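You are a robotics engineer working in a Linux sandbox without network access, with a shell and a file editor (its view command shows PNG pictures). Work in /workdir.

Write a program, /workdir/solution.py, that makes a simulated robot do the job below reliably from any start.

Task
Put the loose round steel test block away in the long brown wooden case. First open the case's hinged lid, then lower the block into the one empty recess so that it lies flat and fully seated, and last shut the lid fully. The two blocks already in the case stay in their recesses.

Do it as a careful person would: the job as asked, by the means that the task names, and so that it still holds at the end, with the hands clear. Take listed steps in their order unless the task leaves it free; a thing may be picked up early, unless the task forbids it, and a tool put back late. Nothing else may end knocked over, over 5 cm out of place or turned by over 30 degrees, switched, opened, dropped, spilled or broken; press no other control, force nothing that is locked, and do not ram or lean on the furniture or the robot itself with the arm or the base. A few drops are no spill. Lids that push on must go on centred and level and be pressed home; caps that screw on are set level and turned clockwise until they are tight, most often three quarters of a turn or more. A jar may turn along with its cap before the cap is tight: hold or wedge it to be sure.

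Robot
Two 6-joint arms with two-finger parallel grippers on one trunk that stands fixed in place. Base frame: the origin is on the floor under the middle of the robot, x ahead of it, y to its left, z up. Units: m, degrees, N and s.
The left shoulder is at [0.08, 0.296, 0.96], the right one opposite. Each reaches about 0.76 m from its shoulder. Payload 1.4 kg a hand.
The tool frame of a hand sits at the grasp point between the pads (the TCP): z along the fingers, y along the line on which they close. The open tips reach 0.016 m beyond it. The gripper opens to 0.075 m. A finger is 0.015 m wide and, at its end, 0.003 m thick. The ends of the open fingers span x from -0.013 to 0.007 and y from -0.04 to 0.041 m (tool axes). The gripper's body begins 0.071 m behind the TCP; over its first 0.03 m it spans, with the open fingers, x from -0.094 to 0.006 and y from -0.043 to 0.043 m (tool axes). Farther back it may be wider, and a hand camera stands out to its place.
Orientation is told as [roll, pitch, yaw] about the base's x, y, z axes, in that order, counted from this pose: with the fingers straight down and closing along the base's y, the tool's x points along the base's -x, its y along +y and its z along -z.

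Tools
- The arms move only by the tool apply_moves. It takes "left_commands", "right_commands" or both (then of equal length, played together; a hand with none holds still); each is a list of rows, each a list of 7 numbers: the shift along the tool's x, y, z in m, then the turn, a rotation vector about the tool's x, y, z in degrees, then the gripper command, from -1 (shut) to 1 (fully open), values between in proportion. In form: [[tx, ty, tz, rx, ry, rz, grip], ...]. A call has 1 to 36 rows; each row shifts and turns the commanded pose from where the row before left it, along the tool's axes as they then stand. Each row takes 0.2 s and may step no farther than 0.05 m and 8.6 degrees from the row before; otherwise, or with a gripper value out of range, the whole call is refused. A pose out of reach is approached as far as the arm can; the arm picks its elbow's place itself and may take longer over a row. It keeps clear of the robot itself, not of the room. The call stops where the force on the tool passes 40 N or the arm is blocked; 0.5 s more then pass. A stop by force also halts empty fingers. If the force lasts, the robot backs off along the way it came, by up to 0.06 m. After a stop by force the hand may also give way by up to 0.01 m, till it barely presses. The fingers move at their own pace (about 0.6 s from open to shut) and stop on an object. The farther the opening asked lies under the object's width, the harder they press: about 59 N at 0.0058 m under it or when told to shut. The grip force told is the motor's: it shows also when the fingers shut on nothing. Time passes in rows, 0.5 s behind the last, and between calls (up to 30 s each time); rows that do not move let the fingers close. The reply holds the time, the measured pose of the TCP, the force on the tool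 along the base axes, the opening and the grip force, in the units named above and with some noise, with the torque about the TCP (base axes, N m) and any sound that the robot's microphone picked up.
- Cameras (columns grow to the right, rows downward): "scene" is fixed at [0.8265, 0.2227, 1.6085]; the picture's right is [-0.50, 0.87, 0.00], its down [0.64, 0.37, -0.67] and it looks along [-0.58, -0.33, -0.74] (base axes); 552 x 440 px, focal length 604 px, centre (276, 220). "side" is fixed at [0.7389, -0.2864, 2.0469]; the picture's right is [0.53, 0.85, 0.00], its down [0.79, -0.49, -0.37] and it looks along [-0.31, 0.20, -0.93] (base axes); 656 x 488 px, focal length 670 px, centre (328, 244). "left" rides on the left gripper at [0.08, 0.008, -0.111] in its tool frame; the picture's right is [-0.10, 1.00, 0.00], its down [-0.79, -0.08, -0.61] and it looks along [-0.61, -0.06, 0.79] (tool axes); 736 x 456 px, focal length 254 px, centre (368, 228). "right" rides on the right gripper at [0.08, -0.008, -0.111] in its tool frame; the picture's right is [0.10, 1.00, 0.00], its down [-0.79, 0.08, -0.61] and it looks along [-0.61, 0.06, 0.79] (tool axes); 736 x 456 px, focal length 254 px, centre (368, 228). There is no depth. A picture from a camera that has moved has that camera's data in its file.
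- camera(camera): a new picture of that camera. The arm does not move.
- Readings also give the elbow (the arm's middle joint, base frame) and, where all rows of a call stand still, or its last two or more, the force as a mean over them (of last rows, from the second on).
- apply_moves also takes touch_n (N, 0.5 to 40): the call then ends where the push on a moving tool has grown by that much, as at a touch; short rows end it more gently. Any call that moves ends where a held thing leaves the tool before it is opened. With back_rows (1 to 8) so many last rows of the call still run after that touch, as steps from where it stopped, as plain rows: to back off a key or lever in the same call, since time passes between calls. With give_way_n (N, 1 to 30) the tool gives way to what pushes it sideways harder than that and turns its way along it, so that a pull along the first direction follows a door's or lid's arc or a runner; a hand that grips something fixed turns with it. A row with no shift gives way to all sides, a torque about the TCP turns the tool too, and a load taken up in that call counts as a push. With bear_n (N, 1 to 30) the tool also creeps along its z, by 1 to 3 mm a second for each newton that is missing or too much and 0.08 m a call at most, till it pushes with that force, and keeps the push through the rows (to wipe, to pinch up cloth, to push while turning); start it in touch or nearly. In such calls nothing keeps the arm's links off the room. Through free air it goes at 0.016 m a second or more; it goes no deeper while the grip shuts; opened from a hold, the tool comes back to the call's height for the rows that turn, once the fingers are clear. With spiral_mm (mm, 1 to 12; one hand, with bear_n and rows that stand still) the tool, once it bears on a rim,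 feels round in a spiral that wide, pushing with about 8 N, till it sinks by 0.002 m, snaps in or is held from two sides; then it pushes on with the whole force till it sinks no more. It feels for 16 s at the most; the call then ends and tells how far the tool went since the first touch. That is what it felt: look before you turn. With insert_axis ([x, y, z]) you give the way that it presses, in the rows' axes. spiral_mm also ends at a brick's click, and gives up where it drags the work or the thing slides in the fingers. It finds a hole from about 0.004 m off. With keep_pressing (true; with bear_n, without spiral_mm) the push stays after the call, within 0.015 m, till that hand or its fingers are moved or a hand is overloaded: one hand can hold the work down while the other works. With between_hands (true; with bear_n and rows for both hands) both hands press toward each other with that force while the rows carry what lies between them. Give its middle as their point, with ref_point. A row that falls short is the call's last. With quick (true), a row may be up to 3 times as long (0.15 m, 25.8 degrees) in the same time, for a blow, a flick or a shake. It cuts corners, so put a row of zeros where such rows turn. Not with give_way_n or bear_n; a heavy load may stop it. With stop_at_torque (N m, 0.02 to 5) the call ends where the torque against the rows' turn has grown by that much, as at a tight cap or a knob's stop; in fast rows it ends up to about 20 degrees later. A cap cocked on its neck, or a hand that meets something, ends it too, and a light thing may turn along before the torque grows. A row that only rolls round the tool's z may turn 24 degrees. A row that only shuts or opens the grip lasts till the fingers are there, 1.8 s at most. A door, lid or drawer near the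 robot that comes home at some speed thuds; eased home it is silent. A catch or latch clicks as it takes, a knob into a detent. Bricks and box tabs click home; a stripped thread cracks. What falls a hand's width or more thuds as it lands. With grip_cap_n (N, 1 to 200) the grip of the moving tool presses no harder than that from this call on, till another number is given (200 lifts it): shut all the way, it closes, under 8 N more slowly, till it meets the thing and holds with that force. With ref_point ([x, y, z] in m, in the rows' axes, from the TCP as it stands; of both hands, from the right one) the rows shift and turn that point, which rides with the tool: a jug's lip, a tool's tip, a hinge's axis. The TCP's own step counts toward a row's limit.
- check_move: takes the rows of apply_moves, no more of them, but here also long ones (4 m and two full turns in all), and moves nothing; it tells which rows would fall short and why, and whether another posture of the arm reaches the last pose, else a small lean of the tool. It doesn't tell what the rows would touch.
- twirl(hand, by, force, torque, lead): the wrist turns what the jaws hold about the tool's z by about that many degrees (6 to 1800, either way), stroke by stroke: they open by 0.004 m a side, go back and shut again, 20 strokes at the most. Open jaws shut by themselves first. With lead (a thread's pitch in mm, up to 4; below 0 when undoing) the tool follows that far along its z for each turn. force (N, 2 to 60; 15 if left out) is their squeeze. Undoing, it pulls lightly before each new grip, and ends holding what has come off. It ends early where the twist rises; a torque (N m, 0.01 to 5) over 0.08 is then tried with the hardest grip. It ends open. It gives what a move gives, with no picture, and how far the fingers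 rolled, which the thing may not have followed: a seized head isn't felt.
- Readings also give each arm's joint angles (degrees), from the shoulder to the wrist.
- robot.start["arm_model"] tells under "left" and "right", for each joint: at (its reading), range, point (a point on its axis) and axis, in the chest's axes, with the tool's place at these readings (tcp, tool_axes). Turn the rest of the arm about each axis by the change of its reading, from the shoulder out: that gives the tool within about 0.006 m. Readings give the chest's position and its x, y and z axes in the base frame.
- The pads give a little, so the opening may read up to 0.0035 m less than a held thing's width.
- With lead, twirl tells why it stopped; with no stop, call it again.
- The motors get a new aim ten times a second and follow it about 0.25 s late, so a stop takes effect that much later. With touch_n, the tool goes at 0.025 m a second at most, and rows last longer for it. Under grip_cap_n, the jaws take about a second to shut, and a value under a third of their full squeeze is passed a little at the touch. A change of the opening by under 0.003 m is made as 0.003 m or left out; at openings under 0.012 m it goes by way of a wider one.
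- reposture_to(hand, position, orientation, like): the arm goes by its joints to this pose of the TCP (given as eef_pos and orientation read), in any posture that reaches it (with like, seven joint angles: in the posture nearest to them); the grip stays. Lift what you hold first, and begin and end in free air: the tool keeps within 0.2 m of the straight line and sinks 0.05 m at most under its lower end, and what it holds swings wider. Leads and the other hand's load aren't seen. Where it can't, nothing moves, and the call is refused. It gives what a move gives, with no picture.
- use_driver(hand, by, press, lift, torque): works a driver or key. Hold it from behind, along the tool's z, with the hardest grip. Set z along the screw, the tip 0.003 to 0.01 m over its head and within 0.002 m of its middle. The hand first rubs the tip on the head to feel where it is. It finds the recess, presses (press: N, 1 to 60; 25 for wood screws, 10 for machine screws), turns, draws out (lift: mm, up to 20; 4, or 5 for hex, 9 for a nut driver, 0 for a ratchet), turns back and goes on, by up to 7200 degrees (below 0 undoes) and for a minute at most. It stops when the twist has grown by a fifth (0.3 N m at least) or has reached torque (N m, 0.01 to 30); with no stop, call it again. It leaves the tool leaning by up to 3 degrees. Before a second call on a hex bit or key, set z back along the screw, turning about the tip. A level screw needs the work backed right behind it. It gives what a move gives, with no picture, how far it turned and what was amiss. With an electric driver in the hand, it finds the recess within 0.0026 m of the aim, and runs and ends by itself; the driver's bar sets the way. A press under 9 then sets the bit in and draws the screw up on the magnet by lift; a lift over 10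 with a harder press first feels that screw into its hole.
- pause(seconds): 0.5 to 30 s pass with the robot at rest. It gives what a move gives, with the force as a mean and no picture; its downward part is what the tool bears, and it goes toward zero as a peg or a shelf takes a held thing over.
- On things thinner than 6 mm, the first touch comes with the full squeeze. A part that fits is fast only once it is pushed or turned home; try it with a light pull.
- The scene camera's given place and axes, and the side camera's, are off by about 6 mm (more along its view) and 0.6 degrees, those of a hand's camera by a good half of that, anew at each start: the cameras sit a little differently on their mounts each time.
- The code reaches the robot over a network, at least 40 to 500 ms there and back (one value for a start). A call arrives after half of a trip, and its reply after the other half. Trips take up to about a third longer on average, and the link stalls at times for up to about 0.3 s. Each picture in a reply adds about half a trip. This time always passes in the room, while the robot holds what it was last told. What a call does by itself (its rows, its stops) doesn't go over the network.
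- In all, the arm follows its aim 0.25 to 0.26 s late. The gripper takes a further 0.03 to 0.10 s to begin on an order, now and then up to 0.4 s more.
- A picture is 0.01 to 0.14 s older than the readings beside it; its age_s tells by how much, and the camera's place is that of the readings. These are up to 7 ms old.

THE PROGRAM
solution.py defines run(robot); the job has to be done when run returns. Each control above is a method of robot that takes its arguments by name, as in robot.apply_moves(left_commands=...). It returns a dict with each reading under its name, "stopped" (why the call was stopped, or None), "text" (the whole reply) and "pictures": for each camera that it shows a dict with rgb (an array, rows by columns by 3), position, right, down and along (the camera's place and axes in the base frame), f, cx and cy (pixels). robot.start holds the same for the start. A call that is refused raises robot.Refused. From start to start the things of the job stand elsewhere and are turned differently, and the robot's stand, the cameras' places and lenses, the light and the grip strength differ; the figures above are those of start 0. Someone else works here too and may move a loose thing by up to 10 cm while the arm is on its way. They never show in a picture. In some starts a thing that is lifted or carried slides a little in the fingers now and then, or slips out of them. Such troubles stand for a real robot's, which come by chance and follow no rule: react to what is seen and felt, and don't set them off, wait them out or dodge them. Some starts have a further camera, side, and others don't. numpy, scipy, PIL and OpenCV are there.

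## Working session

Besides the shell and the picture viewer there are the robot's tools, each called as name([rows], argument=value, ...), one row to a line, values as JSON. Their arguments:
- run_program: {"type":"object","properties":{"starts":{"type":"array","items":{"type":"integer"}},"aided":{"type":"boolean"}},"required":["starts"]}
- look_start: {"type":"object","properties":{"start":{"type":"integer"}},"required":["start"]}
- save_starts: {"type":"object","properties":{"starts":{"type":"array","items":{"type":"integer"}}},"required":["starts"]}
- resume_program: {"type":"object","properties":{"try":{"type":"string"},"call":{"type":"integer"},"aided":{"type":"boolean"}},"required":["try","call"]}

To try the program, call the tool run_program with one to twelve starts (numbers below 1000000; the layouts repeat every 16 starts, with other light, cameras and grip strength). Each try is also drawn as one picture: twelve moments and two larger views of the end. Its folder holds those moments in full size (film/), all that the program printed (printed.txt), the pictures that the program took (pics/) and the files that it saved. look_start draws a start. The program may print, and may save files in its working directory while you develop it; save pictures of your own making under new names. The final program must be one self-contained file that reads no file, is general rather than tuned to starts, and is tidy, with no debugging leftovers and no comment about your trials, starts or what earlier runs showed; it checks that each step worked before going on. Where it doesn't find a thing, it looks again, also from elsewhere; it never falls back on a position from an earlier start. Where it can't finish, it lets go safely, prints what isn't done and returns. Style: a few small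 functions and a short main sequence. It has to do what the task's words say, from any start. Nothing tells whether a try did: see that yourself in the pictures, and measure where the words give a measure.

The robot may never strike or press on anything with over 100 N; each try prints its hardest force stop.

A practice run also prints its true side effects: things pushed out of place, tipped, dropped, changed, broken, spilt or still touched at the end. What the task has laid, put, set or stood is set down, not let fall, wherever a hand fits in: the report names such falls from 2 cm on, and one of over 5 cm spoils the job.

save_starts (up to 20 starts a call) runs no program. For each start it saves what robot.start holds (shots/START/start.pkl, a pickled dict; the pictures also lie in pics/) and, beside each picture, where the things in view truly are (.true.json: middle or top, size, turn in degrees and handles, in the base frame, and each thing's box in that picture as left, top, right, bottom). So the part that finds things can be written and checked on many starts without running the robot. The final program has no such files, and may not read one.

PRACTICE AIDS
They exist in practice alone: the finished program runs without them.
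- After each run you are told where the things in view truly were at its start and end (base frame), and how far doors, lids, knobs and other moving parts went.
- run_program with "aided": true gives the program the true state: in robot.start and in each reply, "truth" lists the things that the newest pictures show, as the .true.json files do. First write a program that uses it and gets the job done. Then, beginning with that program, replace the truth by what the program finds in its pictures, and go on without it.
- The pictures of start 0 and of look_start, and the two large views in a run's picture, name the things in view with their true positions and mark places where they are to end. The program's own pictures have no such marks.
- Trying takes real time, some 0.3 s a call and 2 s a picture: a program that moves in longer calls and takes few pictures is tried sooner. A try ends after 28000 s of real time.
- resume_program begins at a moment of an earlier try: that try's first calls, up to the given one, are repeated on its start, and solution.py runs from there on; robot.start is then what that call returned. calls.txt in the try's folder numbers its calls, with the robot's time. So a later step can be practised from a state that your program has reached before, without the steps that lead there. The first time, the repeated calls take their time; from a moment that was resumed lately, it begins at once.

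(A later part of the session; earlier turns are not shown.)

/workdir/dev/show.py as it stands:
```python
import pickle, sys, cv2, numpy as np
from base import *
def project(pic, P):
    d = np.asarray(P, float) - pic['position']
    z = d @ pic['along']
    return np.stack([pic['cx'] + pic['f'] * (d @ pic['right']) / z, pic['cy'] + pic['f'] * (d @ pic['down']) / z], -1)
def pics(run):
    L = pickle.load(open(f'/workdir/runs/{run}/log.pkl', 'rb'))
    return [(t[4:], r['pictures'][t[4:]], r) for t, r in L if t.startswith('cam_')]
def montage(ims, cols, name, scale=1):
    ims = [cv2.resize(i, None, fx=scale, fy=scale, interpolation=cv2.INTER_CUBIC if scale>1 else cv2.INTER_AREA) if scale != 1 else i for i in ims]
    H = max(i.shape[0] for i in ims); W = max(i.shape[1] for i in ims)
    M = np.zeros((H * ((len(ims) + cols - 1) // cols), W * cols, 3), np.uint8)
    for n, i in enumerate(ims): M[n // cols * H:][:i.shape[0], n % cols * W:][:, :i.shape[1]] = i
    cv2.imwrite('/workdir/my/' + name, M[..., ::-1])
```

run_program(starts=[320,321,322,323,326,327,328,329])

```text
start 320: the program ran to its end; ended at 181 s after 85 calls; force stops 0; side effects: none; picture: runs/024_start320/film.png
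truly, at the start (base frame, m): block case lid middle [0.433, -0.206, 0.828], turned to -0.0 degrees (shut 0.0, open 105.0); middle range test block middle [0.406, 0.053, 0.806], turned -10.0 degrees; block case top [0.433, -0.206, 0.807], turned -6.0 degrees; load lever middle [0.466, 0.261, 0.942], turned to -0.0 degrees (shut 0.0, open 60.0); handwheel middle [0.425, 0.4, 1.009], turned to -0.0 degrees (shut -1350.0, open 1560.0); anvil middle [0.428, 0.4, 1.129], slid to -0.0 (shut -0.03, open 0.035); test block case middle [0.433, -0.206, 0.808], turned -6.0 degrees
truly, at the end (base frame, m): block case lid middle [0.433, -0.206, 0.828], turned to -0.0 degrees (shut 0.0, open 105.0); middle range test block middle [0.433, -0.205, 0.813], turned 52.0 degrees; block case top [0.433, -0.206, 0.807], turned -6.0 degrees; handwheel middle [0.425, 0.4, 1.009], turned to -0.0 degrees (shut -1350.0, open 1560.0); load lever middle [0.466, 0.261, 0.942], turned to -0.0 degrees (shut 0.0, open 60.0); anvil middle [0.428, 0.4, 1.129], slid to -0.0 (shut -0.03, open 0.035); test block case middle [0.433, -0.206, 0.808], turned -6.0 degrees
truly, parts that move: block case lid turns from 0 (shut) to 105 (open) degrees: -0 at the start, -0 to 105 on the way, -0 at the end; load lever turns from 0 (shut) to 60 (open) degrees: -0 at the start, -0 to -0 on the way, -0 at the end; handwheel turns from -1350 (shut) to 1560 (open) degrees: -0 at the start, -0 to -0 on the way, -0 at the end; anvil slides from -30 (shut) to 35 (open) mm: -0 at the start, -0 to -0 on the way, -0 at the end; diamond indenter slides from 0 (shut) to 5 (open) mm: -0 at the start, -0 to -0 on the way, -0 at the end
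t 180.8

start 321: the program ran to its end; ended at 197 s after 80 calls; force stops 0; side effects: none; picture: runs/024_start321/film.png
truly, at the start (base frame, m): block case lid middle [0.569, -0.037, 0.828], turned to -0.0 degrees (shut 0.0, open 105.0); middle range test block middle [0.352, 0.025, 0.806], turned 111.0 degrees; block case top [0.569, -0.037, 0.807], turned -79.0 degrees; load lever middle [0.466, 0.261, 0.942], turned to -0.0 degrees (shut 0.0, open 60.0); handwheel middle [0.425, 0.4, 1.009], turned to -0.0 degrees (shut -1350.0, open 1560.0); anvil middle [0.428, 0.4, 1.129], slid to -0.0 (shut -0.03, open 0.035); test block case middle [0.569, -0.037, 0.808], turned -79.0 degrees; magnifying glass middle [0.63, -0.27, 0.809], turned 5.0 degrees
truly, at the end (base frame, m): block case lid middle [0.569, -0.037, 0.828], turned to -0.0 degrees (shut 0.0, open 105.0); middle range test block middle [0.569, -0.038, 0.813], turned 62.0 degrees; block case top [0.569, -0.037, 0.807], turned -79.0 degrees; handwheel middle [0.425, 0.4, 1.009], turned to -0.0 degrees (shut -1350.0, open 1560.0); load lever middle [0.466, 0.261, 0.942], turned to -0.0 degrees (shut 0.0, open 60.0)
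truly, parts that move: block case lid turns from 0 (shut) to 105 (open) degrees: -0 at the start, -0 to 105 on the way, -0 at the end; load lever turns from 0 (shut) to 60 (open) degrees: -0 at the start, -0 to -0 on the way, -0 at the end; handwheel turns from -1350 (shut) to 1560 (open) degrees: -0 at the start, -0 to -0 on the way, -0 at the end; anvil slides from -30 (shut) to 35 (open) mm: -0 at the start, -0 to -0 on the way, -0 at the end
t 196.7

start 322: the program ran to its end; ended at 194 s after 76 calls; force stops 0; side effects: none; picture: runs/024_start322/film.png
truly, at the start (base frame, m): block case lid middle [0.488, -0.13, 0.828], turned to -0.0 degrees (shut 0.0, open 105.0); middle range test block middle [0.581, 0.139, 0.806], turned 115.0 degrees; block case top [0.487, -0.131, 0.807], turned 130.0 degrees; test block case middle [0.487, -0.131, 0.808], turned 130.0 degrees; magnifying glass middle [0.531, -0.346, 0.809], turned -40.0 degrees
truly, at the end (base frame, m): block case lid middle [0.487, -0.13, 0.828], turned to -0.0 degrees (shut 0.0, open 105.0); middle range test block middle [0.487, -0.13, 0.813], turned 57.0 degrees; block case top [0.487, -0.131, 0.807], turned 130.0 degrees; high range test block middle [0.439, -0.073, 0.813], turned 130.0 degrees; test block case middle [0.487, -0.131, 0.808], turned 130.0 degrees; low range test block middle [0.535, -0.188, 0.813], turned 130.0 degrees; magnifying glass middle [0.531, -0.346, 0.809], turned -40.0 degrees
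truly, parts that move: block case lid turns from 0 (shut) to 105 (open) degrees: -0 at the start, -0 to 105 on the way, -0 at the end; load lever turns from 0 (shut) to 60 (open) degrees: -0 at the start, -0 to -0 on the way, -0 at the end; handwheel turns from -1350 (shut) to 1560 (open) degrees: -0 at the start, -0 to -0 on the way, -0 at the end; anvil slides from -30 (shut) to 35 (open) mm: -0 at the start, -0 to -0 on the way, -0 at the end
Trying again: stopped in row 27 (right hand): the held thing left the tool; the commanded pose is now the measured one
t 194.0

start 323: the program ran to its end; ended at 201 s after 85 calls; force stops 0; side effects: none; picture: runs/024_start323/film.png
truly, at the start (base frame, m): block case lid middle [0.492, -0.015, 0.828], turned to -0.0 degrees (shut 0.0, open 105.0); middle range test block middle [0.36, -0.046, 0.806], turned 9.0 degrees; block case top [0.492, -0.015, 0.807], turned -103.0 degrees; load lever middle [0.466, 0.161, 0.942], turned to -0.0 degrees (shut 0.0, open 60.0); handwheel middle [0.425, 0.3, 1.009], turned to -0.0 degrees (shut -1350.0, open 1560.0); anvil middle [0.428, 0.3, 1.129], slid to -0.0 (shut -0.03, open 0.035); test block case middle [0.492, -0.015, 0.808], turned -103.0 degrees
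truly, at the end (base frame, m): block case lid middle [0.492, -0.015, 0.828], turned to -0.0 degrees (shut 0.0, open 105.0); middle range test block middle [0.492, -0.015, 0.813], turned 42.0 degrees; block case top [0.492, -0.015, 0.807], turned -103.0 degrees; handwheel middle [0.425, 0.3, 1.009], turned to -0.0 degrees (shut -1350.0, open 1560.0); anvil middle [0.428, 0.3, 1.129], slid to -0.0 (shut -0.03, open 0.035); load lever middle [0.466, 0.161, 0.942], turned to -0.0 degrees (shut 0.0, open 60.0)
truly, parts that move: block case lid turns from 0 (shut) to 105 (open) degrees: -0 at the start, -0 to 105 on the way, -0 at the end; load lever turns from 0 (shut) to 60 (open) degrees: -0 at the start, -0 to -0 on the way, -0 at the end; handwheel turns from -1350 (shut) to 1560 (open) degrees: -0 at the start, -0 to -0 on the way, -0 at the end; anvil slides from -30 (shut) to 35 (open) mm: -0 at the start, -0 to -0 on the way, -0 at the end
t 201.0

start 326: the program ran to its end; ended at 254 s after 106 calls; force stops 0; side effects: none; picture: runs/024_start326/film.png
truly, at the start (base frame, m): block case lid middle [0.602, -0.068, 0.828], turned to -0.0 degrees (shut 0.0, open 105.0); middle range test block middle [0.389, 0.005, 0.806], turned -111.0 degrees; block case top [0.602, -0.068, 0.807], turned -31.0 degrees; handwheel middle [0.475, 0.35, 1.009], turned to -0.0 degrees (shut -1350.0, open 1560.0); anvil middle [0.478, 0.35, 1.129], slid to -0.0 (shut -0.03, open 0.035); load lever middle [0.516, 0.211, 0.942], turned to -0.0 degrees (shut 0.0, open 60.0); hardness tester power switch middle [0.378, 0.293, 1.371], turned to 10.0 degrees (shut -10.0, open 10.0); test block case middle [0.602, -0.068, 0.808], turned -31.0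 degrees; load dial middle [0.5, 0.222, 1.41], turned to 60.0 degrees (shut -60.0, open 60.0)
truly, at the end (base frame, m): block case lid middle [0.602, -0.068, 0.828], turned to -0.0 degrees (shut 0.0, open 105.0); middle range test block middle [0.602, -0.069, 0.813], turned -79.0 degrees; block case top [0.602, -0.068, 0.807], turned -31.0 degrees; handwheel middle [0.475, 0.35, 1.009], turned to -0.0 degrees (shut -1350.0, open 1560.0); anvil middle [0.478, 0.35, 1.129], slid to -0.0 (shut -0.03, open 0.035); load lever middle [0.516, 0.211, 0.942], turned to -0.0 degrees (shut 0.0, open 60.0); hardness tester power switch middle [0.378, 0.293, 1.371], turned to 10.0 degrees (shut -10.0, open 10.0)
truly, parts that move: block case lid turns from 0 (shut) to 105 (open) degrees: -0 at the start, -0 to 105 on the way, -0 at the end; handwheel turns from -1350 (shut) to 1560 (open) degrees: -0 at the start, -0 to -0 on the way, -0 at the end; anvil slides from -30 (shut) to 35 (open) mm: -0 at the start, -0 to -0 on the way, -0 at the end; load lever turns from 0 (shut) to 60 (open) degrees: -0 at the start, -0 to -0 on the way, -0 at the end; hardness tester power switch turns from -10 (shut) to 10 (open) degrees: 10 at the start, 10 to 10 on the way, 10 at the end; load dial turns from -60 (shut) to 60 (open) degrees: 60 at the start, 60 to 60 on the way, 60 at the end; diamond indenter slides from 0 (shut) to 5 (open) mm: -0 at the start, -0 to -0 on the way, -0 at the end
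Trying again: stopped in row 3 (right hand): the held thing left the tool; the commanded pose is now the measured one
t 254.2

start 327: the program ran to its end; ended at 202 s after 81 calls; force stops 0; side effects: none; picture: runs/024_start327/film.png
truly, at the start (base frame, m): block case lid middle [0.422, -0.196, 0.828], turned to -0.0 degrees (shut 0.0, open 105.0); middle range test block middle [0.409, -0.025, 0.806], turned -176.0 degrees; block case top [0.422, -0.196, 0.807], turned -4.0 degrees; handwheel middle [0.425, 0.35, 1.009], turned to -0.0 degrees (shut -1350.0, open 1560.0); anvil middle [0.428, 0.35, 1.129], slid to -0.0 (shut -0.03, open 0.035); test block case middle [0.422, -0.196, 0.808], turned -4.0 degrees; load lever middle [0.466, 0.211, 0.942], turned to -0.0 degrees (shut 0.0, open 60.0); water beaker middle [0.491, 0.716, 0.831], turned -138.0 degrees; bottle cap middle [0.497, 0.77, 0.888], turned -98.0 degrees; chrome electrolyte bottle middle [0.497, 0.77, 0.847], turned -98.0 degrees
truly, at the end (base frame, m): block case lid middle [0.422, -0.196, 0.828], turned to -0.0 degrees (shut 0.0, open 105.0); middle range test block middle [0.421, -0.195, 0.813], turned -8.0 degrees; block case top [0.422, -0.196, 0.807], turned -4.0 degrees; handwheel middle [0.425, 0.35, 1.009], turned to -0.0 degrees (shut -1350.0, open 1560.0); low range test block middle [0.347, -0.191, 0.813], turned -4.0 degrees; anvil middle [0.428, 0.35, 1.129], slid to -0.0 (shut -0.03, open 0.035); load lever middle [0.466, 0.211, 0.942], turned to -0.0 degrees (shut 0.0, open 60.0); test block case middle [0.422, -0.196, 0.808], turned -4.0 degrees; high range test block middle [0.497, -0.201, 0.813], turned -4.0 degrees
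truly, parts that move: block case lid turns from 0 (shut) to 105 (open) degrees: -0 at the start, -0 to 105 on the way, -0 at the end; handwheel turns from -1350 (shut) to 1560 (open) degrees: -0 at the start, -0 to -0 on the way, -0 at the end; anvil slides from -30 (shut) to 35 (open) mm: -0 at the start, -0 to -0 on the way, -0 at the end; load lever turns from 0 (shut) to 60 (open) degrees: -0 at the start, -0 to -0 on the way, -0 at the end
t 201.9

start 328: the program ran to its end; ended at 181 s after 80 calls; force stops 0; side effects: none; picture: runs/024_start328/film.png
truly, at the start (base frame, m): block case lid middle [0.578, -0.047, 0.828], turned to -0.0 degrees (shut 0.0, open 105.0); middle range test block middle [0.392, 0.043, 0.806], turned 95.0 degrees; block case top [0.578, -0.047, 0.807], turned -42.0 degrees; load lever middle [0.466, 0.261, 0.942], turned to -0.0 degrees (shut 0.0, open 60.0); handwheel middle [0.425, 0.4, 1.009], turned to -0.0 degrees (shut -1350.0, open 1560.0); anvil middle [0.428, 0.4, 1.129], slid to -0.0 (shut -0.03, open 0.035); test block case middle [0.578, -0.047, 0.808], turned -42.0 degrees
truly, at the end (base frame, m): block case lid middle [0.578, -0.047, 0.828], turned to -0.0 degrees (shut 0.0, open 105.0); middle range test block middle [0.579, -0.048, 0.813], turned 115.0 degrees; block case top [0.578, -0.047, 0.807], turned -42.0 degrees; handwheel middle [0.425, 0.4, 1.009], turned to -0.0 degrees (shut -1350.0, open 1560.0); load lever middle [0.466, 0.261, 0.942], turned to -0.0 degrees (shut 0.0, open 60.0); anvil middle [0.428, 0.4, 1.129], slid to -0.0 (shut -0.03, open 0.035)
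truly, parts that move: block case lid turns from 0 (shut) to 105 (open) degrees: -0 at the start, -0 to 105 on the way, -0 at the end; load lever turns from 0 (shut) to 60 (open) degrees: -0 at the start, -0 to -0 on the way, -0 at the end; handwheel turns from -1350 (shut) to 1560 (open) degrees: -0 at the start, -0 to -0 on the way, -0 at the end; anvil slides from -30 (shut) to 35 (open) mm: -0 at the start, -0 to -0 on the way, -0 at the end; diamond indenter slides from 0 (shut) to 5 (open) mm: -0 at the start, -0 to -0 on the way, -0 at the end
t 181.1

start 329: the program ran to its end; ended at 196 s after 86 calls; force stops 0; side effects: none; picture: runs/024_start329/film.png
truly, at the start (base frame, m): block case lid middle [0.517, -0.151, 0.828], turned to -0.0 degrees (shut 0.0, open 105.0); middle range test block middle [0.418, 0.01, 0.806], turned 40.0 degrees; block case top [0.517, -0.15, 0.807], turned 0.0 degrees; load lever middle [0.466, 0.261, 0.942], turned to -0.0 degrees (shut 0.0, open 60.0); handwheel middle [0.425, 0.4, 1.009], turned to -0.0 degrees (shut -1350.0, open 1560.0); anvil middle [0.428, 0.4, 1.129], slid to -0.0 (shut -0.03, open 0.035); test block case middle [0.517, -0.15, 0.808], turned 0.0 degrees
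truly, at the end (base frame, m): block case lid middle [0.517, -0.15, 0.828], turned to -0.0 degrees (shut 0.0, open 105.0); middle range test block middle [0.518, -0.151, 0.813], turned 169.0 degrees; block case top [0.517, -0.15, 0.807], turned 0.0 degrees; handwheel middle [0.425, 0.4, 1.009], turned to -0.0 degrees (shut -1350.0, open 1560.0); load lever middle [0.466, 0.261, 0.942], turned to -0.0 degrees (shut 0.0, open 60.0); anvil middle [0.428, 0.4, 1.129], slid to -0.0 (shut -0.03, open 0.035); test block case middle [0.517, -0.15, 0.808], turned 0.0 degrees
truly, parts that move: block case lid turns from 0 (shut) to 105 (open) degrees: -0 at the start, -0 to 105 on the way, -0 at the end; load lever turns from 0 (shut) to 60 (open) degrees: -0 at the start, -0 to -0 on the way, -0 at the end; handwheel turns from -1350 (shut) to 1560 (open) degrees: -0 at the start, -0 to -0 on the way, -0 at the end; anvil slides from -30 (shut) to 35 (open) mm: -0 at the start, -0 to -0 on the way, -0 at the end
t 196.1
```

```bash
cd /workdir/src; python3 brief.py 024; python3 rep.py 024_start326 q | grep -v 'brass\|plan_route' | sed -n 12,50p; python3 rep.py 024_start322 q | grep -B8 -A4 '!!' | head -40
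```

```text
320(0): r0.92t40 | #12 True [-0.7 0.4] nb 0 1 | ~
321(1): r0.91t45 | #12 True [-0.1 -0.8] nb 0 1 | ~
322(2): l0.5t45 | l0.48t45 | #12 True [ 0.4 -1.3] nb 1 1 | ~ | #17 T:LEFT
323(3): r0.91t45 | blk0.37 | blk0.44 | #12 True [ 0.7 -0.] nb 1 1 | ~
326(6): r0.91t45 | #9 T:LEFT | #15 True [0.2 0.6] nb 1 1
327(7): r0.84t0 | blk0.68 | #13 True [-1.2 0.8] nb 0 2
328(8): r0.91t45 | blk0.7 | #12 True [1.8 1.3] nb 1 1
329(9): r0.57t0 | #12 True [ 1.2 -0.9] nb 0 0
  grip 0.0445 0.1
 fit#6 case 0.84 n606 a105.0 [ 2.2 -0.1  0.7] [0.2 0.8 1.9]
lid 105.0
find_case [608.3 -70.2 -31.3] 105.0 0.74
find_block [601.8 -73.3   0. ] 0.15
find_block [544.3 -31.2   0. ] 1.0
find_block [ 671.4 -110.9    0. ] 1.0
find_block [399.1   5.2   0. ] 0.85
plan_carry right 0.91 [608.3 -70.2 807. ] tilt 45
  grip 0.0745 0.0
 fit#8 block 1.00 n96 aNone [-8.2  6.5 -1.7] [ 3.6  1.  -0. ]
 fit#9 block 1.00 n96 aNone [-1.4 -0.6  1.9] [-0.1  0.5 -0. ]
  grip 0.063 52.0
   !! 96.0 stopped in row 3 (right hand): the held thing left the tool; the commanded pose is now the measured one ['stopped in row 3 (right hand): the held thing left the tool; the commanded pose is now the measured one']
TROUBLE stopped in row 3 (right hand): the held thing left the tool; the commanded pose is now the measured one
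  grip 0.0499 0.1
find_case [608.3 -70.2 -31.3] 105.0 0.75
find_block [395.1   7.1   0. ] 0.86
plan_carry right 0.91 [608.3 -70.2 807. ] tilt 45
  grip 0.075 0.1
 fit#11 block 1.00 n96 aNone [-5.6  7.3 -1.7] [3.3 1.4 0. ]
 fit#12 block 0.99 n96 aNone [-2.1  0.1  1. ] [ 0.2  0.1 -0. ]
  grip 0.063 52.2
 fit#13 case 0.84 n335 a105.0 [ 1.3 -1.1  1.2] [-0.  -0.7 -1.8]
 fit#14 case 0.83 n328 a105.0 [-0.1  1.3  1.7] [ 0.1 -0.   0.3]
  grip 0.0718 0.0
 fit#15 case 0.77 n461 a105.0 [-1.2 -1.3 -1.9] [0.2 0.3 0.2]
 fit#15 block 0.88 n96 aNone [-0.2  0.   0.5] [ 0.3  0.1 -0. ]
seated True [0.2 0.6 0. ]
nb 1 1
find_case [608.3 -70.2 -31.3] 105.0 0.51
find_case [608.3 -70.2 -31.3] 105.0 0.51
find_case [609.2 -70.  -31.2] 105.0 0.51
plan_swing right 0.5 0.95
plan_swing left 9284.11 -1.68
  grip 0.0499 0.1
 fit#19 case 0.85 n532 a105.0 [-6.3  1.7  3.5] [2.3 2.8 0.7]
 fit#20 case 0.97 n609 a105.0 [-0.7  0.4 -0.4] [0.  0.1 0. ]
 fit#21 case 0.82 n628 a105.0 [ 0.3 -0.5  0.4] [ 0.1 -0.2 -0.2]
plan_swing right 1.43 0.99
plan_swing left 5062.68 -0.85
  grip 0.0498 0.1
plan_route right [0.7 0.7 2. ]
 fit#14 case 0.78 n308 a105.0 [-4.5 -6.3 -2.2] [-2.2  1.3  2.6]
 fit#15 case 0.81 n339 a105.0 [ 0.4 -1.8  0.6] [-0.2 -0.1 -0.3]
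 fit#16 case 0.88 n337 a105.0 [-0.2 -0.8  0.2] [ 0.1  0.1 -0.1]
  grip 0.0296 16.0
   !! 178.2 stopped in row 27 (right hand): the held thing left the tool; the commanded pose is now the measured one ['heard: thud', 'stopped in row 27 (right hand): the held thing left the tool; the commanded pose is now the measured one']
  grip 0.0452 0.0
 fit#17 case 1.00 n474 a0.0 [-0.9  3.4 -0.6] [ 0.2 -0.7 -0.2]
lid 0.0
TROUBLE stopped in row 27 (right hand): the held thing left the tool; the commanded pose is now the measured one
```

run_program(starts=[324,325,330,331,332,333,334,335])

```text
start 324: the program ran to its end; ended at 187 s after 79 calls; force stops 0; side effects: none; picture: runs/025_start324/film.png
truly, at the start (base frame, m): block case lid middle [0.582, 0.173, 0.828], turned to -0.0 degrees (shut 0.0, open 105.0); middle range test block middle [0.358, 0.079, 0.806], turned 68.0 degrees; block case top [0.582, 0.173, 0.807], turned -70.0 degrees; load lever middle [0.466, 0.311, 0.942], turned to -0.0 degrees (shut 0.0, open 60.0); handwheel middle [0.424, 0.45, 1.009], turned to -0.0 degrees (shut -1350.0, open 1560.0); anvil middle [0.428, 0.45, 1.129], slid to -0.0 (shut -0.03, open 0.035); magnifying glass middle [0.67, -0.169, 0.809], turned 5.0 degrees; test block case middle [0.582, 0.173, 0.808], turned -70.0 degrees
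truly, at the end (base frame, m): block case lid middle [0.582, 0.173, 0.828], turned to -0.0 degrees (shut 0.0, open 105.0); middle range test block middle [0.582, 0.173, 0.813], turned 139.0 degrees; block case top [0.582, 0.173, 0.807], turned -70.0 degrees; handwheel middle [0.424, 0.45, 1.009], turned to -0.0 degrees (shut -1350.0, open 1560.0); load lever middle [0.466, 0.311, 0.942], turned to -0.0 degrees (shut 0.0, open 60.0); anvil middle [0.428, 0.45, 1.129], slid to -0.0 (shut -0.03, open 0.035)
truly, parts that move: block case lid turns from 0 (shut) to 105 (open) degrees: -0 at the start, -0 to 105 on the way, -0 at the end; load lever turns from 0 (shut) to 60 (open) degrees: -0 at the start, -0 to -0 on the way, -0 at the end; handwheel turns from -1350 (shut) to 1560 (open) degrees: -0 at the start, -0 to -0 on the way, -0 at the end; anvil slides from -30 (shut) to 35 (open) mm: -0 at the start, -0 to -0 on the way, -0 at the end; spare wall switch turns from 0 (shut) to 10 (open) degrees: -0 at the start, -0 to -0 on the way, -0 at the end
t 186.6

start 325: the program ran to its end; ended at 191 s after 81 calls; force stops 0; side effects: none; picture: runs/025_start325/film.png
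truly, at the start (base frame, m): block case lid middle [0.631, 0.015, 0.828], turned to -0.0 degrees (shut 0.0, open 105.0); middle range test block middle [0.441, -0.043, 0.806], turned 119.0 degrees; block case top [0.631, 0.015, 0.807], turned -143.0 degrees; load lever middle [0.516, 0.211, 0.942], turned to -0.0 degrees (shut 0.0, open 60.0); handwheel middle [0.475, 0.35, 1.009], turned to -0.0 degrees (shut -1350.0, open 1560.0); anvil middle [0.478, 0.35, 1.129], slid to -0.0 (shut -0.03, open 0.035); test block case middle [0.631, 0.015, 0.808], turned -143.0 degrees
truly, at the end (base frame, m): block case lid middle [0.63, 0.016, 0.828], turned to -0.0 degrees (shut 0.0, open 105.0); middle range test block middle [0.628, 0.017, 0.813], turned 100.0 degrees; block case top [0.63, 0.015, 0.807], turned -143.0 degrees; handwheel middle [0.475, 0.35, 1.009], turned to -0.0 degrees (shut -1350.0, open 1560.0); anvil middle [0.478, 0.35, 1.129], slid to -0.0 (shut -0.03, open 0.035); load lever middle [0.516, 0.211, 0.942], turned to -0.0 degrees (shut 0.0, open 60.0)
truly, parts that move: block case lid turns from 0 (shut) to 105 (open) degrees: -0 at the start, -0 to 105 on the way, -0 at the end; load lever turns from 0 (shut) to 60 (open) degrees: -0 at the start, -0 to -0 on the way, -0 at the end; handwheel turns from -1350 (shut) to 1560 (open) degrees: -0 at the start, -0 to -0 on the way, -0 at the end; anvil slides from -30 (shut) to 35 (open) mm: -0 at the start, -0 to -0 on the way, -0 at the end
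Trying again: stopped in row 34 (left hand): the held thing left the tool; the commanded pose is now the measured one
Trying again: stopped in row 35 (left hand): the held thing left the tool; the commanded pose is now the measured one
t 191.2

start 330: the program ran to its end; ended at 321 s after 129 calls; force stops 0; side effects: none; picture: runs/025_start330/film.png
truly, at the start (base frame, m): block case lid middle [0.553, -0.11, 0.828], turned to -0.0 degrees (shut 0.0, open 105.0); middle range test block middle [0.454, 0.065, 0.806], turned -63.0 degrees; block case top [0.553, -0.11, 0.807], turned 25.0 degrees; handwheel middle [0.475, 0.35, 1.009], turned to -0.0 degrees (shut -1350.0, open 1560.0); anvil middle [0.478, 0.35, 1.129], slid to -0.0 (shut -0.03, open 0.035); load lever middle [0.516, 0.211, 0.942], turned to -0.0 degrees (shut 0.0, open 60.0); test block case middle [0.553, -0.11, 0.808], turned 25.0 degrees; load dial middle [0.5, 0.222, 1.41], turned to 60.0 degrees (shut -60.0, open 60.0)
truly, at the end (base frame, m): block case lid middle [0.554, -0.11, 0.828], turned to -0.0 degrees (shut 0.0, open 105.0); middle range test block middle [0.555, -0.107, 0.813], turned 33.0 degrees; block case top [0.554, -0.109, 0.807], turned 25.0 degrees; handwheel middle [0.475, 0.35, 1.009], turned to -0.0 degrees (shut -1350.0, open 1560.0); anvil middle [0.478, 0.35, 1.129], slid to -0.0 (shut -0.03, open 0.035); load lever middle [0.516, 0.211, 0.942], turned to -0.0 degrees (shut 0.0, open 60.0); test block case middle [0.554, -0.109, 0.808], turned 25.0 degrees
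truly, parts that move: block case lid turns from 0 (shut) to 105 (open) degrees: -0 at the start, -0 to 105 on the way, -0 at the end; handwheel turns from -1350 (shut) to 1560 (open) degrees: -0 at the start, -0 to -0 on the way, -0 at the end; anvil slides from -30 (shut) to 35 (open) mm: -0 at the start, -0 to -0 on the way, -0 at the end; load lever turns from 0 (shut) to 60 (open) degrees: -0 at the start, -0 to -0 on the way, -0 at the end; load dial turns from -60 (shut) to 60 (open) degrees: 60 at the start, 60 to 60 on the way, 60 at the end
Trying again: stopped in row 30 (right hand): the held thing left the tool; the commanded pose is now the measured one
Trying again: the lid does not stand as expected
t 320.6

start 331: the program ran to its end; ended at 254 s after 93 calls; force stops 0; side effects: none; picture: runs/025_start331/film.png
truly, at the start (base frame, m): block case lid middle [0.555, 0.015, 0.828], turned to -0.0 degrees (shut 0.0, open 105.0); middle range test block middle [0.365, 0.116, 0.806], turned 15.0 degrees; block case top [0.555, 0.015, 0.807], turned -117.0 degrees; load lever middle [0.466, 0.261, 0.942], turned to -0.0 degrees (shut 0.0, open 60.0); handwheel middle [0.425, 0.4, 1.009], turned to -0.0 degrees (shut -1350.0, open 1560.0); anvil middle [0.428, 0.4, 1.129], slid to -0.0 (shut -0.03, open 0.035); test block case middle [0.555, 0.015, 0.808], turned -117.0 degrees
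truly, at the end (base frame, m): block case lid middle [0.555, 0.015, 0.828], turned to -0.0 degrees (shut 0.0, open 105.0); middle range test block middle [0.552, 0.014, 0.813], turned -13.0 degrees; block case top [0.555, 0.015, 0.807], turned -117.0 degrees; handwheel middle [0.425, 0.4, 1.009], turned to -0.0 degrees (shut -1350.0, open 1560.0); load lever middle [0.466, 0.261, 0.942], turned to -0.0 degrees (shut 0.0, open 60.0); anvil middle [0.428, 0.4, 1.129], slid to -0.0 (shut -0.03, open 0.035)
truly, parts that move: block case lid turns from 0 (shut) to 105 (open) degrees: -0 at the start, -0 to 105 on the way, -0 at the end; load lever turns from 0 (shut) to 60 (open) degrees: -0 at the start, -0 to -0 on the way, -0 at the end; handwheel turns from -1350 (shut) to 1560 (open) degrees: -0 at the start, -0 to -0 on the way, -0 at the end; anvil slides from -30 (shut) to 35 (open) mm: -0 at the start, -0 to -0 on the way, -0 at the end
t 253.1

start 332: the program ran to its end; ended at 203 s after 89 calls; force stops 0; side effects: none; picture: runs/025_start332/film.png
truly, at the start (base frame, m): block case lid middle [0.55, -0.014, 0.828], turned to -0.0 degrees (shut 0.0, open 105.0); middle range test block middle [0.365, -0.027, 0.806], turned -127.0 degrees; block case top [0.55, -0.014, 0.807], turned -58.0 degrees; load lever middle [0.466, 0.161, 0.942], turned to -0.0 degrees (shut 0.0, open 60.0); handwheel middle [0.425, 0.3, 1.009], turned to -0.0 degrees (shut -1350.0, open 1560.0); anvil middle [0.428, 0.3, 1.129], slid to -0.0 (shut -0.03, open 0.035); test block case middle [0.55, -0.014, 0.808], turned -58.0 degrees; load dial middle [0.45, 0.172, 1.41], turned to 60.0 degrees (shut -60.0, open 60.0)
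truly, at the end (base frame, m): block case lid middle [0.55, -0.014, 0.828], turned to -0.0 degrees (shut 0.0, open 105.0); middle range test block middle [0.554, -0.01, 0.813], turned -71.0 degrees; block case top [0.55, -0.014, 0.807], turned -58.0 degrees; handwheel middle [0.425, 0.3, 1.009], turned to -0.0 degrees (shut -1350.0, open 1560.0); anvil middle [0.428, 0.3, 1.129], slid to -0.0 (shut -0.03, open 0.035); load lever middle [0.466, 0.161, 0.942], turned to -0.0 degrees (shut 0.0, open 60.0); waste beaker middle [0.485, 0.604, 0.831], turned -140.0 degrees
truly, parts that move: block case lid turns from 0 (shut) to 105 (open) degrees: -0 at the start, -0 to 105 on the way, -0 at the end; load lever turns from 0 (shut) to 60 (open) degrees: -0 at the start, -0 to -0 on the way, -0 at the end; handwheel turns from -1350 (shut) to 1560 (open) degrees: -0 at the start, -0 to -0 on the way, -0 at the end; anvil slides from -30 (shut) to 35 (open) mm: -0 at the start, -0 to -0 on the way, -0 at the end; load dial turns from -60 (shut) to 60 (open) degrees: 60 at the start, 60 to 60 on the way, 60 at the end
t 202.4

start 333: the program ran to its end; ended at 282 s after 117 calls; force stops 0; side effects: none; picture: runs/025_start333/film.png
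truly, at the start (base frame, m): block case lid middle [0.524, -0.083, 0.828], turned to -0.0 degrees (shut 0.0, open 105.0); middle range test block middle [0.431, 0.053, 0.806], turned 9.0 degrees; block case top [0.524, -0.082, 0.807], turned -6.0 degrees; load lever middle [0.466, 0.261, 0.942], turned to -0.0 degrees (shut 0.0, open 60.0); handwheel middle [0.425, 0.4, 1.009], turned to -0.0 degrees (shut -1350.0, open 1560.0); anvil middle [0.428, 0.4, 1.129], slid to -0.0 (shut -0.03, open 0.035); test block case middle [0.524, -0.082, 0.808], turned -6.0 degrees
truly, at the end (base frame, m): block case lid middle [0.524, -0.082, 0.828], turned to -0.0 degrees (shut 0.0, open 105.0); middle range test block middle [0.525, -0.084, 0.813], turned 135.0 degrees; block case top [0.524, -0.082, 0.807], turned -6.0 degrees; handwheel middle [0.425, 0.4, 1.009], turned to -0.0 degrees (shut -1350.0, open 1560.0); anvil middle [0.428, 0.4, 1.129], slid to -0.0 (shut -0.03, open 0.035); load lever middle [0.466, 0.261, 0.942], turned to -0.0 degrees (shut 0.0, open 60.0); test block case middle [0.524, -0.082, 0.808], turned -6.0 degrees
truly, parts that move: block case lid turns from 0 (shut) to 105 (open) degrees: -0 at the start, -0 to 105 on the way, -0 at the end; load lever turns from 0 (shut) to 60 (open) degrees: -0 at the start, -0 to -0 on the way, -0 at the end; handwheel turns from -1350 (shut) to 1560 (open) degrees: -0 at the start, -0 to -0 on the way, -0 at the end; anvil slides from -30 (shut) to 35 (open) mm: -0 at the start, -0 to -0 on the way, -0 at the end; diamond indenter slides from 0 (shut) to 5 (open) mm: -0 at the start, -0 to -0 on the way, -0 at the end
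t 282.0

start 334: the program ran to its end; ended at 201 s after 86 calls; force stops 0; side effects: none; picture: runs/025_start334/film.png
truly, at the start (base frame, m): block case lid middle [0.507, -0.049, 0.828], turned to -0.0 degrees (shut 0.0, open 105.0); middle range test block middle [0.442, 0.158, 0.806], turned -87.0 degrees; block case top [0.507, -0.049, 0.807], turned 177.0 degrees; test block case middle [0.507, -0.049, 0.808], turned 177.0 degrees; load lever middle [0.516, 0.311, 0.942], turned to -0.0 degrees (shut 0.0, open 60.0); handwheel middle [0.474, 0.45, 1.009], turned to -0.0 degrees (shut -1350.0, open 1560.0)
truly, at the end (base frame, m): block case lid middle [0.507, -0.049, 0.828], turned to -0.0 degrees (shut 0.0, open 105.0); middle range test block middle [0.506, -0.048, 0.813], turned -154.0 degrees; block case top [0.507, -0.049, 0.807], turned 177.0 degrees; handwheel middle [0.474, 0.45, 1.009], turned to -0.0 degrees (shut -1350.0, open 1560.0); load lever middle [0.516, 0.311, 0.942], turned to -0.0 degrees (shut 0.0, open 60.0); test block case middle [0.507, -0.049, 0.808], turned 177.0 degrees
truly, parts that move: block case lid turns from 0 (shut) to 105 (open) degrees: -0 at the start, -0 to 105 on the way, -0 at the end; load lever turns from 0 (shut) to 60 (open) degrees: -0 at the start, -0 to -0 on the way, -0 at the end; handwheel turns from -1350 (shut) to 1560 (open) degrees: -0 at the start, -0 to -0 on the way, -0 at the end; anvil slides from -30 (shut) to 35 (open) mm: -0 at the start, -0 to -0 on the way, -0 at the end
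t 200.9

start 335: the program ran to its end; ended at 248 s after 97 calls; force stops 0; side effects: none; picture: runs/025_start335/film.png
truly, at the start (base frame, m): block case lid middle [0.576, 0.032, 0.828], turned to -0.0 degrees (shut 0.0, open 105.0); middle range test block middle [0.373, -0.143, 0.806], turned -22.0 degrees; block case top [0.576, 0.032, 0.807], turned -37.0 degrees; load lever middle [0.466, 0.261, 0.942], turned to -0.0 degrees (shut 0.0, open 60.0); handwheel middle [0.425, 0.4, 1.009], turned to -0.0 degrees (shut -1350.0, open 1560.0); anvil middle [0.428, 0.4, 1.129], slid to -0.0 (shut -0.03, open 0.035); test block case middle [0.576, 0.032, 0.808], turned -37.0 degrees
truly, at the end (base frame, m): block case lid middle [0.576, 0.032, 0.828], turned to -0.0 degrees (shut 0.0, open 105.0); middle range test block middle [0.574, 0.033, 0.813], turned 25.0 degrees; block case top [0.576, 0.032, 0.807], turned -37.0 degrees; handwheel middle [0.425, 0.4, 1.009], turned to -0.0 degrees (shut -1350.0, open 1560.0); load lever middle [0.466, 0.261, 0.942], turned to -0.0 degrees (shut 0.0, open 60.0); low range test block middle [0.516, 0.077, 0.813], turned -37.0 degrees
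truly, parts that move: block case lid turns from 0 (shut) to 105 (open) degrees: -0 at the start, -0 to 105 on the way, -0 at the end; load lever turns from 0 (shut) to 60 (open) degrees: -0 at the start, -0 to -0 on the way, -0 at the end; handwheel turns from -1350 (shut) to 1560 (open) degrees: -0 at the start, -0 to -0 on the way, -0 at the end; anvil slides from -30 (shut) to 35 (open) mm: -0 at the start, -0 to -0 on the way, -0 at the end; diamond indenter slides from 0 (shut) to 5 (open) mm: -0 at the start, -0 to -0 on the way, -0 at the end
Trying again: the block does not show as expected
t 247.1
```

```bash
cd /workdir/src; python3 brief.py 025; python3 rep.py 025_start332 | grep -v 'brass\|plan_route' | sed -n 18,45p; python3 rep.py 025_start335 q | grep -v 'brass\|plan_route' | sed -n 10,45p; python3 rep.py 025_start332 q 10 11 12 >/dev/null
```

```text
324(4): l0.91t45 | #12 True [ 1.5 -0.8] nb 1 0
325(5): l0.91t45 | #6 T:LEFT | #12c0.60 | #12 True [ 2.7 -3.2] nb 2 1 | ~ | #17 T:LEFT
330(10): r0.92t40 | lid 78.0 | #6 T:LEFT | #8 T:the lid does not stand as  | #19 False [-1. -5. 0.] nb 1 1 | #21 False [-1.5 -5.2] nb 1 2 | #25 True [1. 1. 0.] nb 1 1
331(11): l0.91t40 | #12 True [ 3. -1.3] nb 2 1
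332(12): r0.91t45 | #12 True [-0.5 4.9] nb 1 0 | ~
333(13): l0.58t45 relay | blk0.6 | l0.62t45 relay | #16 True [ 0.9 -2.] nb 1 1
334(14): l0.91t45 | #12 True [ 2.4 -1.5] nb 1 1 | ~
335(15): r0.92t40 | #9b0.09 | #9 T:the block does not show as | #15 True [-3. -0.1] nb 1 1 | ~
  move 1 err [ 1.8 -2.5  0.2] [-0.2 -0.3 -0.6] F [10.1, 5.9, -0.4]
  move 1 err [-0.8  0.5 -0.7] [-0.1 -0.1 -0.1] F [5.3, 3.0, -0.2]
  move 1 err [-0.8  0.4 -2.9] [-0.   0.4  0.3] F [-0.2, -0.6, -3.4]
find_case [560.8  -4.2 -58.7] 105.0 0.87
find_block [558.8 -12.4   0. ] 0.17
find_block [520.1  58.9   0. ] 0.98
find_block [597.8 -64.8   0. ] 1.0
find_block [378.  -15.4   0. ] 0.86
plan_carry right 0.91 [560.8  -4.2 807. ] tilt 45
  grip 0.0748 0.0
 fit#8 block 1.00 n96 aNone [-10.6 -14.4  -0.4] [-2.7  0.6 -0.2]
  move 4 err [2.1 4.  4.8] [ 0.7 -0.7  0.2] F [-0.4, -1.7, -2.5]
 fit#9 block 0.98 n96 aNone [-1.6 -0.6  0.5] [ 0.1 -0.  -0. ]
  move 4 err [-1.5 -0.5 -1.8] [-0.2  0.5  0.1] F [-2.1, -3.3, 1.6]
  grip 0.063 55.9
  move 2 err [0.2 2.2 1.1] [0.2 0.1 0.1] F [-0.5, -1.7, -3.8]
 fit#10 case 0.86 n305 a105.0 [4.5 3.1 0.7] [ 1.2 -1.9  2.5]
  move 1 err [ 0.7 -0.2  0.4] [-0.2 -0.1  0.2] F [2.1, 1.0, -1.7]
 fit#11 case 0.86 n328 a105.0 [ 0.2  0.2 -0.3] [ 0.2 -0.3  0.1]
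  move 4 err [2.3 0.2 3.5] [ 0.3 -0.4  0.3] F [-5.9, -2.2, -2.3]
  grip 0.0718 0.1
  move 3 err [-0.5  1.1  6.4] [ 0.2 -0.5  0.1] F [4.6, 1.6, 0.5]
 fit#12 case 0.85 n453 a105.0 [-2.5  2.  -0.4] [-0.1  0.1 -0. ]
 fit#12 block 0.95 n96 aNone [3.5 2.2 0.6] [ 0.2  0.1 -0. ]
seated True [-0.5  4.9  0. ]
nb 1 0
  move 1 err [ 1.1 -1.3  0.5] [ 0.2 -0.  -0.4] F [2.2, 2.6, -3.2]
find_case [560.8  -4.2 -58.7] 105.0 0.66
 fit#5 case 0.97 n199 a0.0 [ 0.9 -1.2  0.7] [ 0.  -0.1 -0.2]
  grip 0.0298 15.1
  grip 0.0449 0.0
 fit#6 case 0.83 n594 a105.0 [3.4 2.4 0.7] [0.3 0.4 0.8]
lid 105.0
find_case [567.7  39.  -37.3] 105.0 0.77
find_block [565.7  33.    0. ] 0.15
find_block [505.6  81.3   0. ] 0.95
find_block [627.3  -6.5   0. ] 1.0
find_block [ 364.2 -139.4    0. ] 0.84
plan_carry right 0.91 [567.7  39.  807. ] tilt 45
  grip 0.0748 0.1
 fit#8 block 0.97 n96 aNone [ 11.  -10.2  -7.8] [-0.6  2.5 -0.2]
 fit#9 block 0.09 n96 aNone [-0.1  0.  -0. ] [-0.  0.  0.]
TROUBLE the block does not show as expected
find_case [567.7  39.  -37.3] 105.0 0.77
find_block [ 350.5 -233.1    0. ] 0.92
plan_carry right 0.91 [567.7  39.  807. ] tilt 45
  grip 0.0748 0.1
 fit#11 block 1.00 n96 aNone [ 11.4 -12.8  -4.2] [-1.6  1.8 -0. ]
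 fit#12 block 0.99 n96 aNone [-1.   1.2 -0.5] [ 0.1 -0.1 -0. ]
  grip 0.0628 50.6
 fit#13 case 0.86 n312 a105.0 [-1.   1.2  0.6] [ 1.2  0.1 -0.8]
 fit#14 case 0.87 n327 a105.0 [0.  0.7 0.2] [ 0.2  0.  -0.1]
  grip 0.0718 0.0
 fit#15 case 0.83 n443 a105.0 [ 0.1 -2.5 -0.6] [-0.2  0.2  0.1]
 fit#15 block 0.86 n96 aNone [-2.2  1.9 -0.1] [ 0.2 -0.3  0. ]
seated True [-3.  -0.1  0. ]
nb 1 1
find_case [567.7  39.  -37.3] 105.0 0.48
find_case [569.4  39.  -37.3] 105.0 0.58
plan_swing right 0.51 0.85
plan_swing left 4024.67 -0.73
  grip 0.0499 0.1
 fit#18 case 1.00 n514 a105.0 [ 9.8 -4.7 -8.8] [ 0.   3.2 -1.6]
 fit#19 case 0.96 n604 a105.0 [ 1.9 -2.3  2.1] [-0.1  0.   0. ]
```

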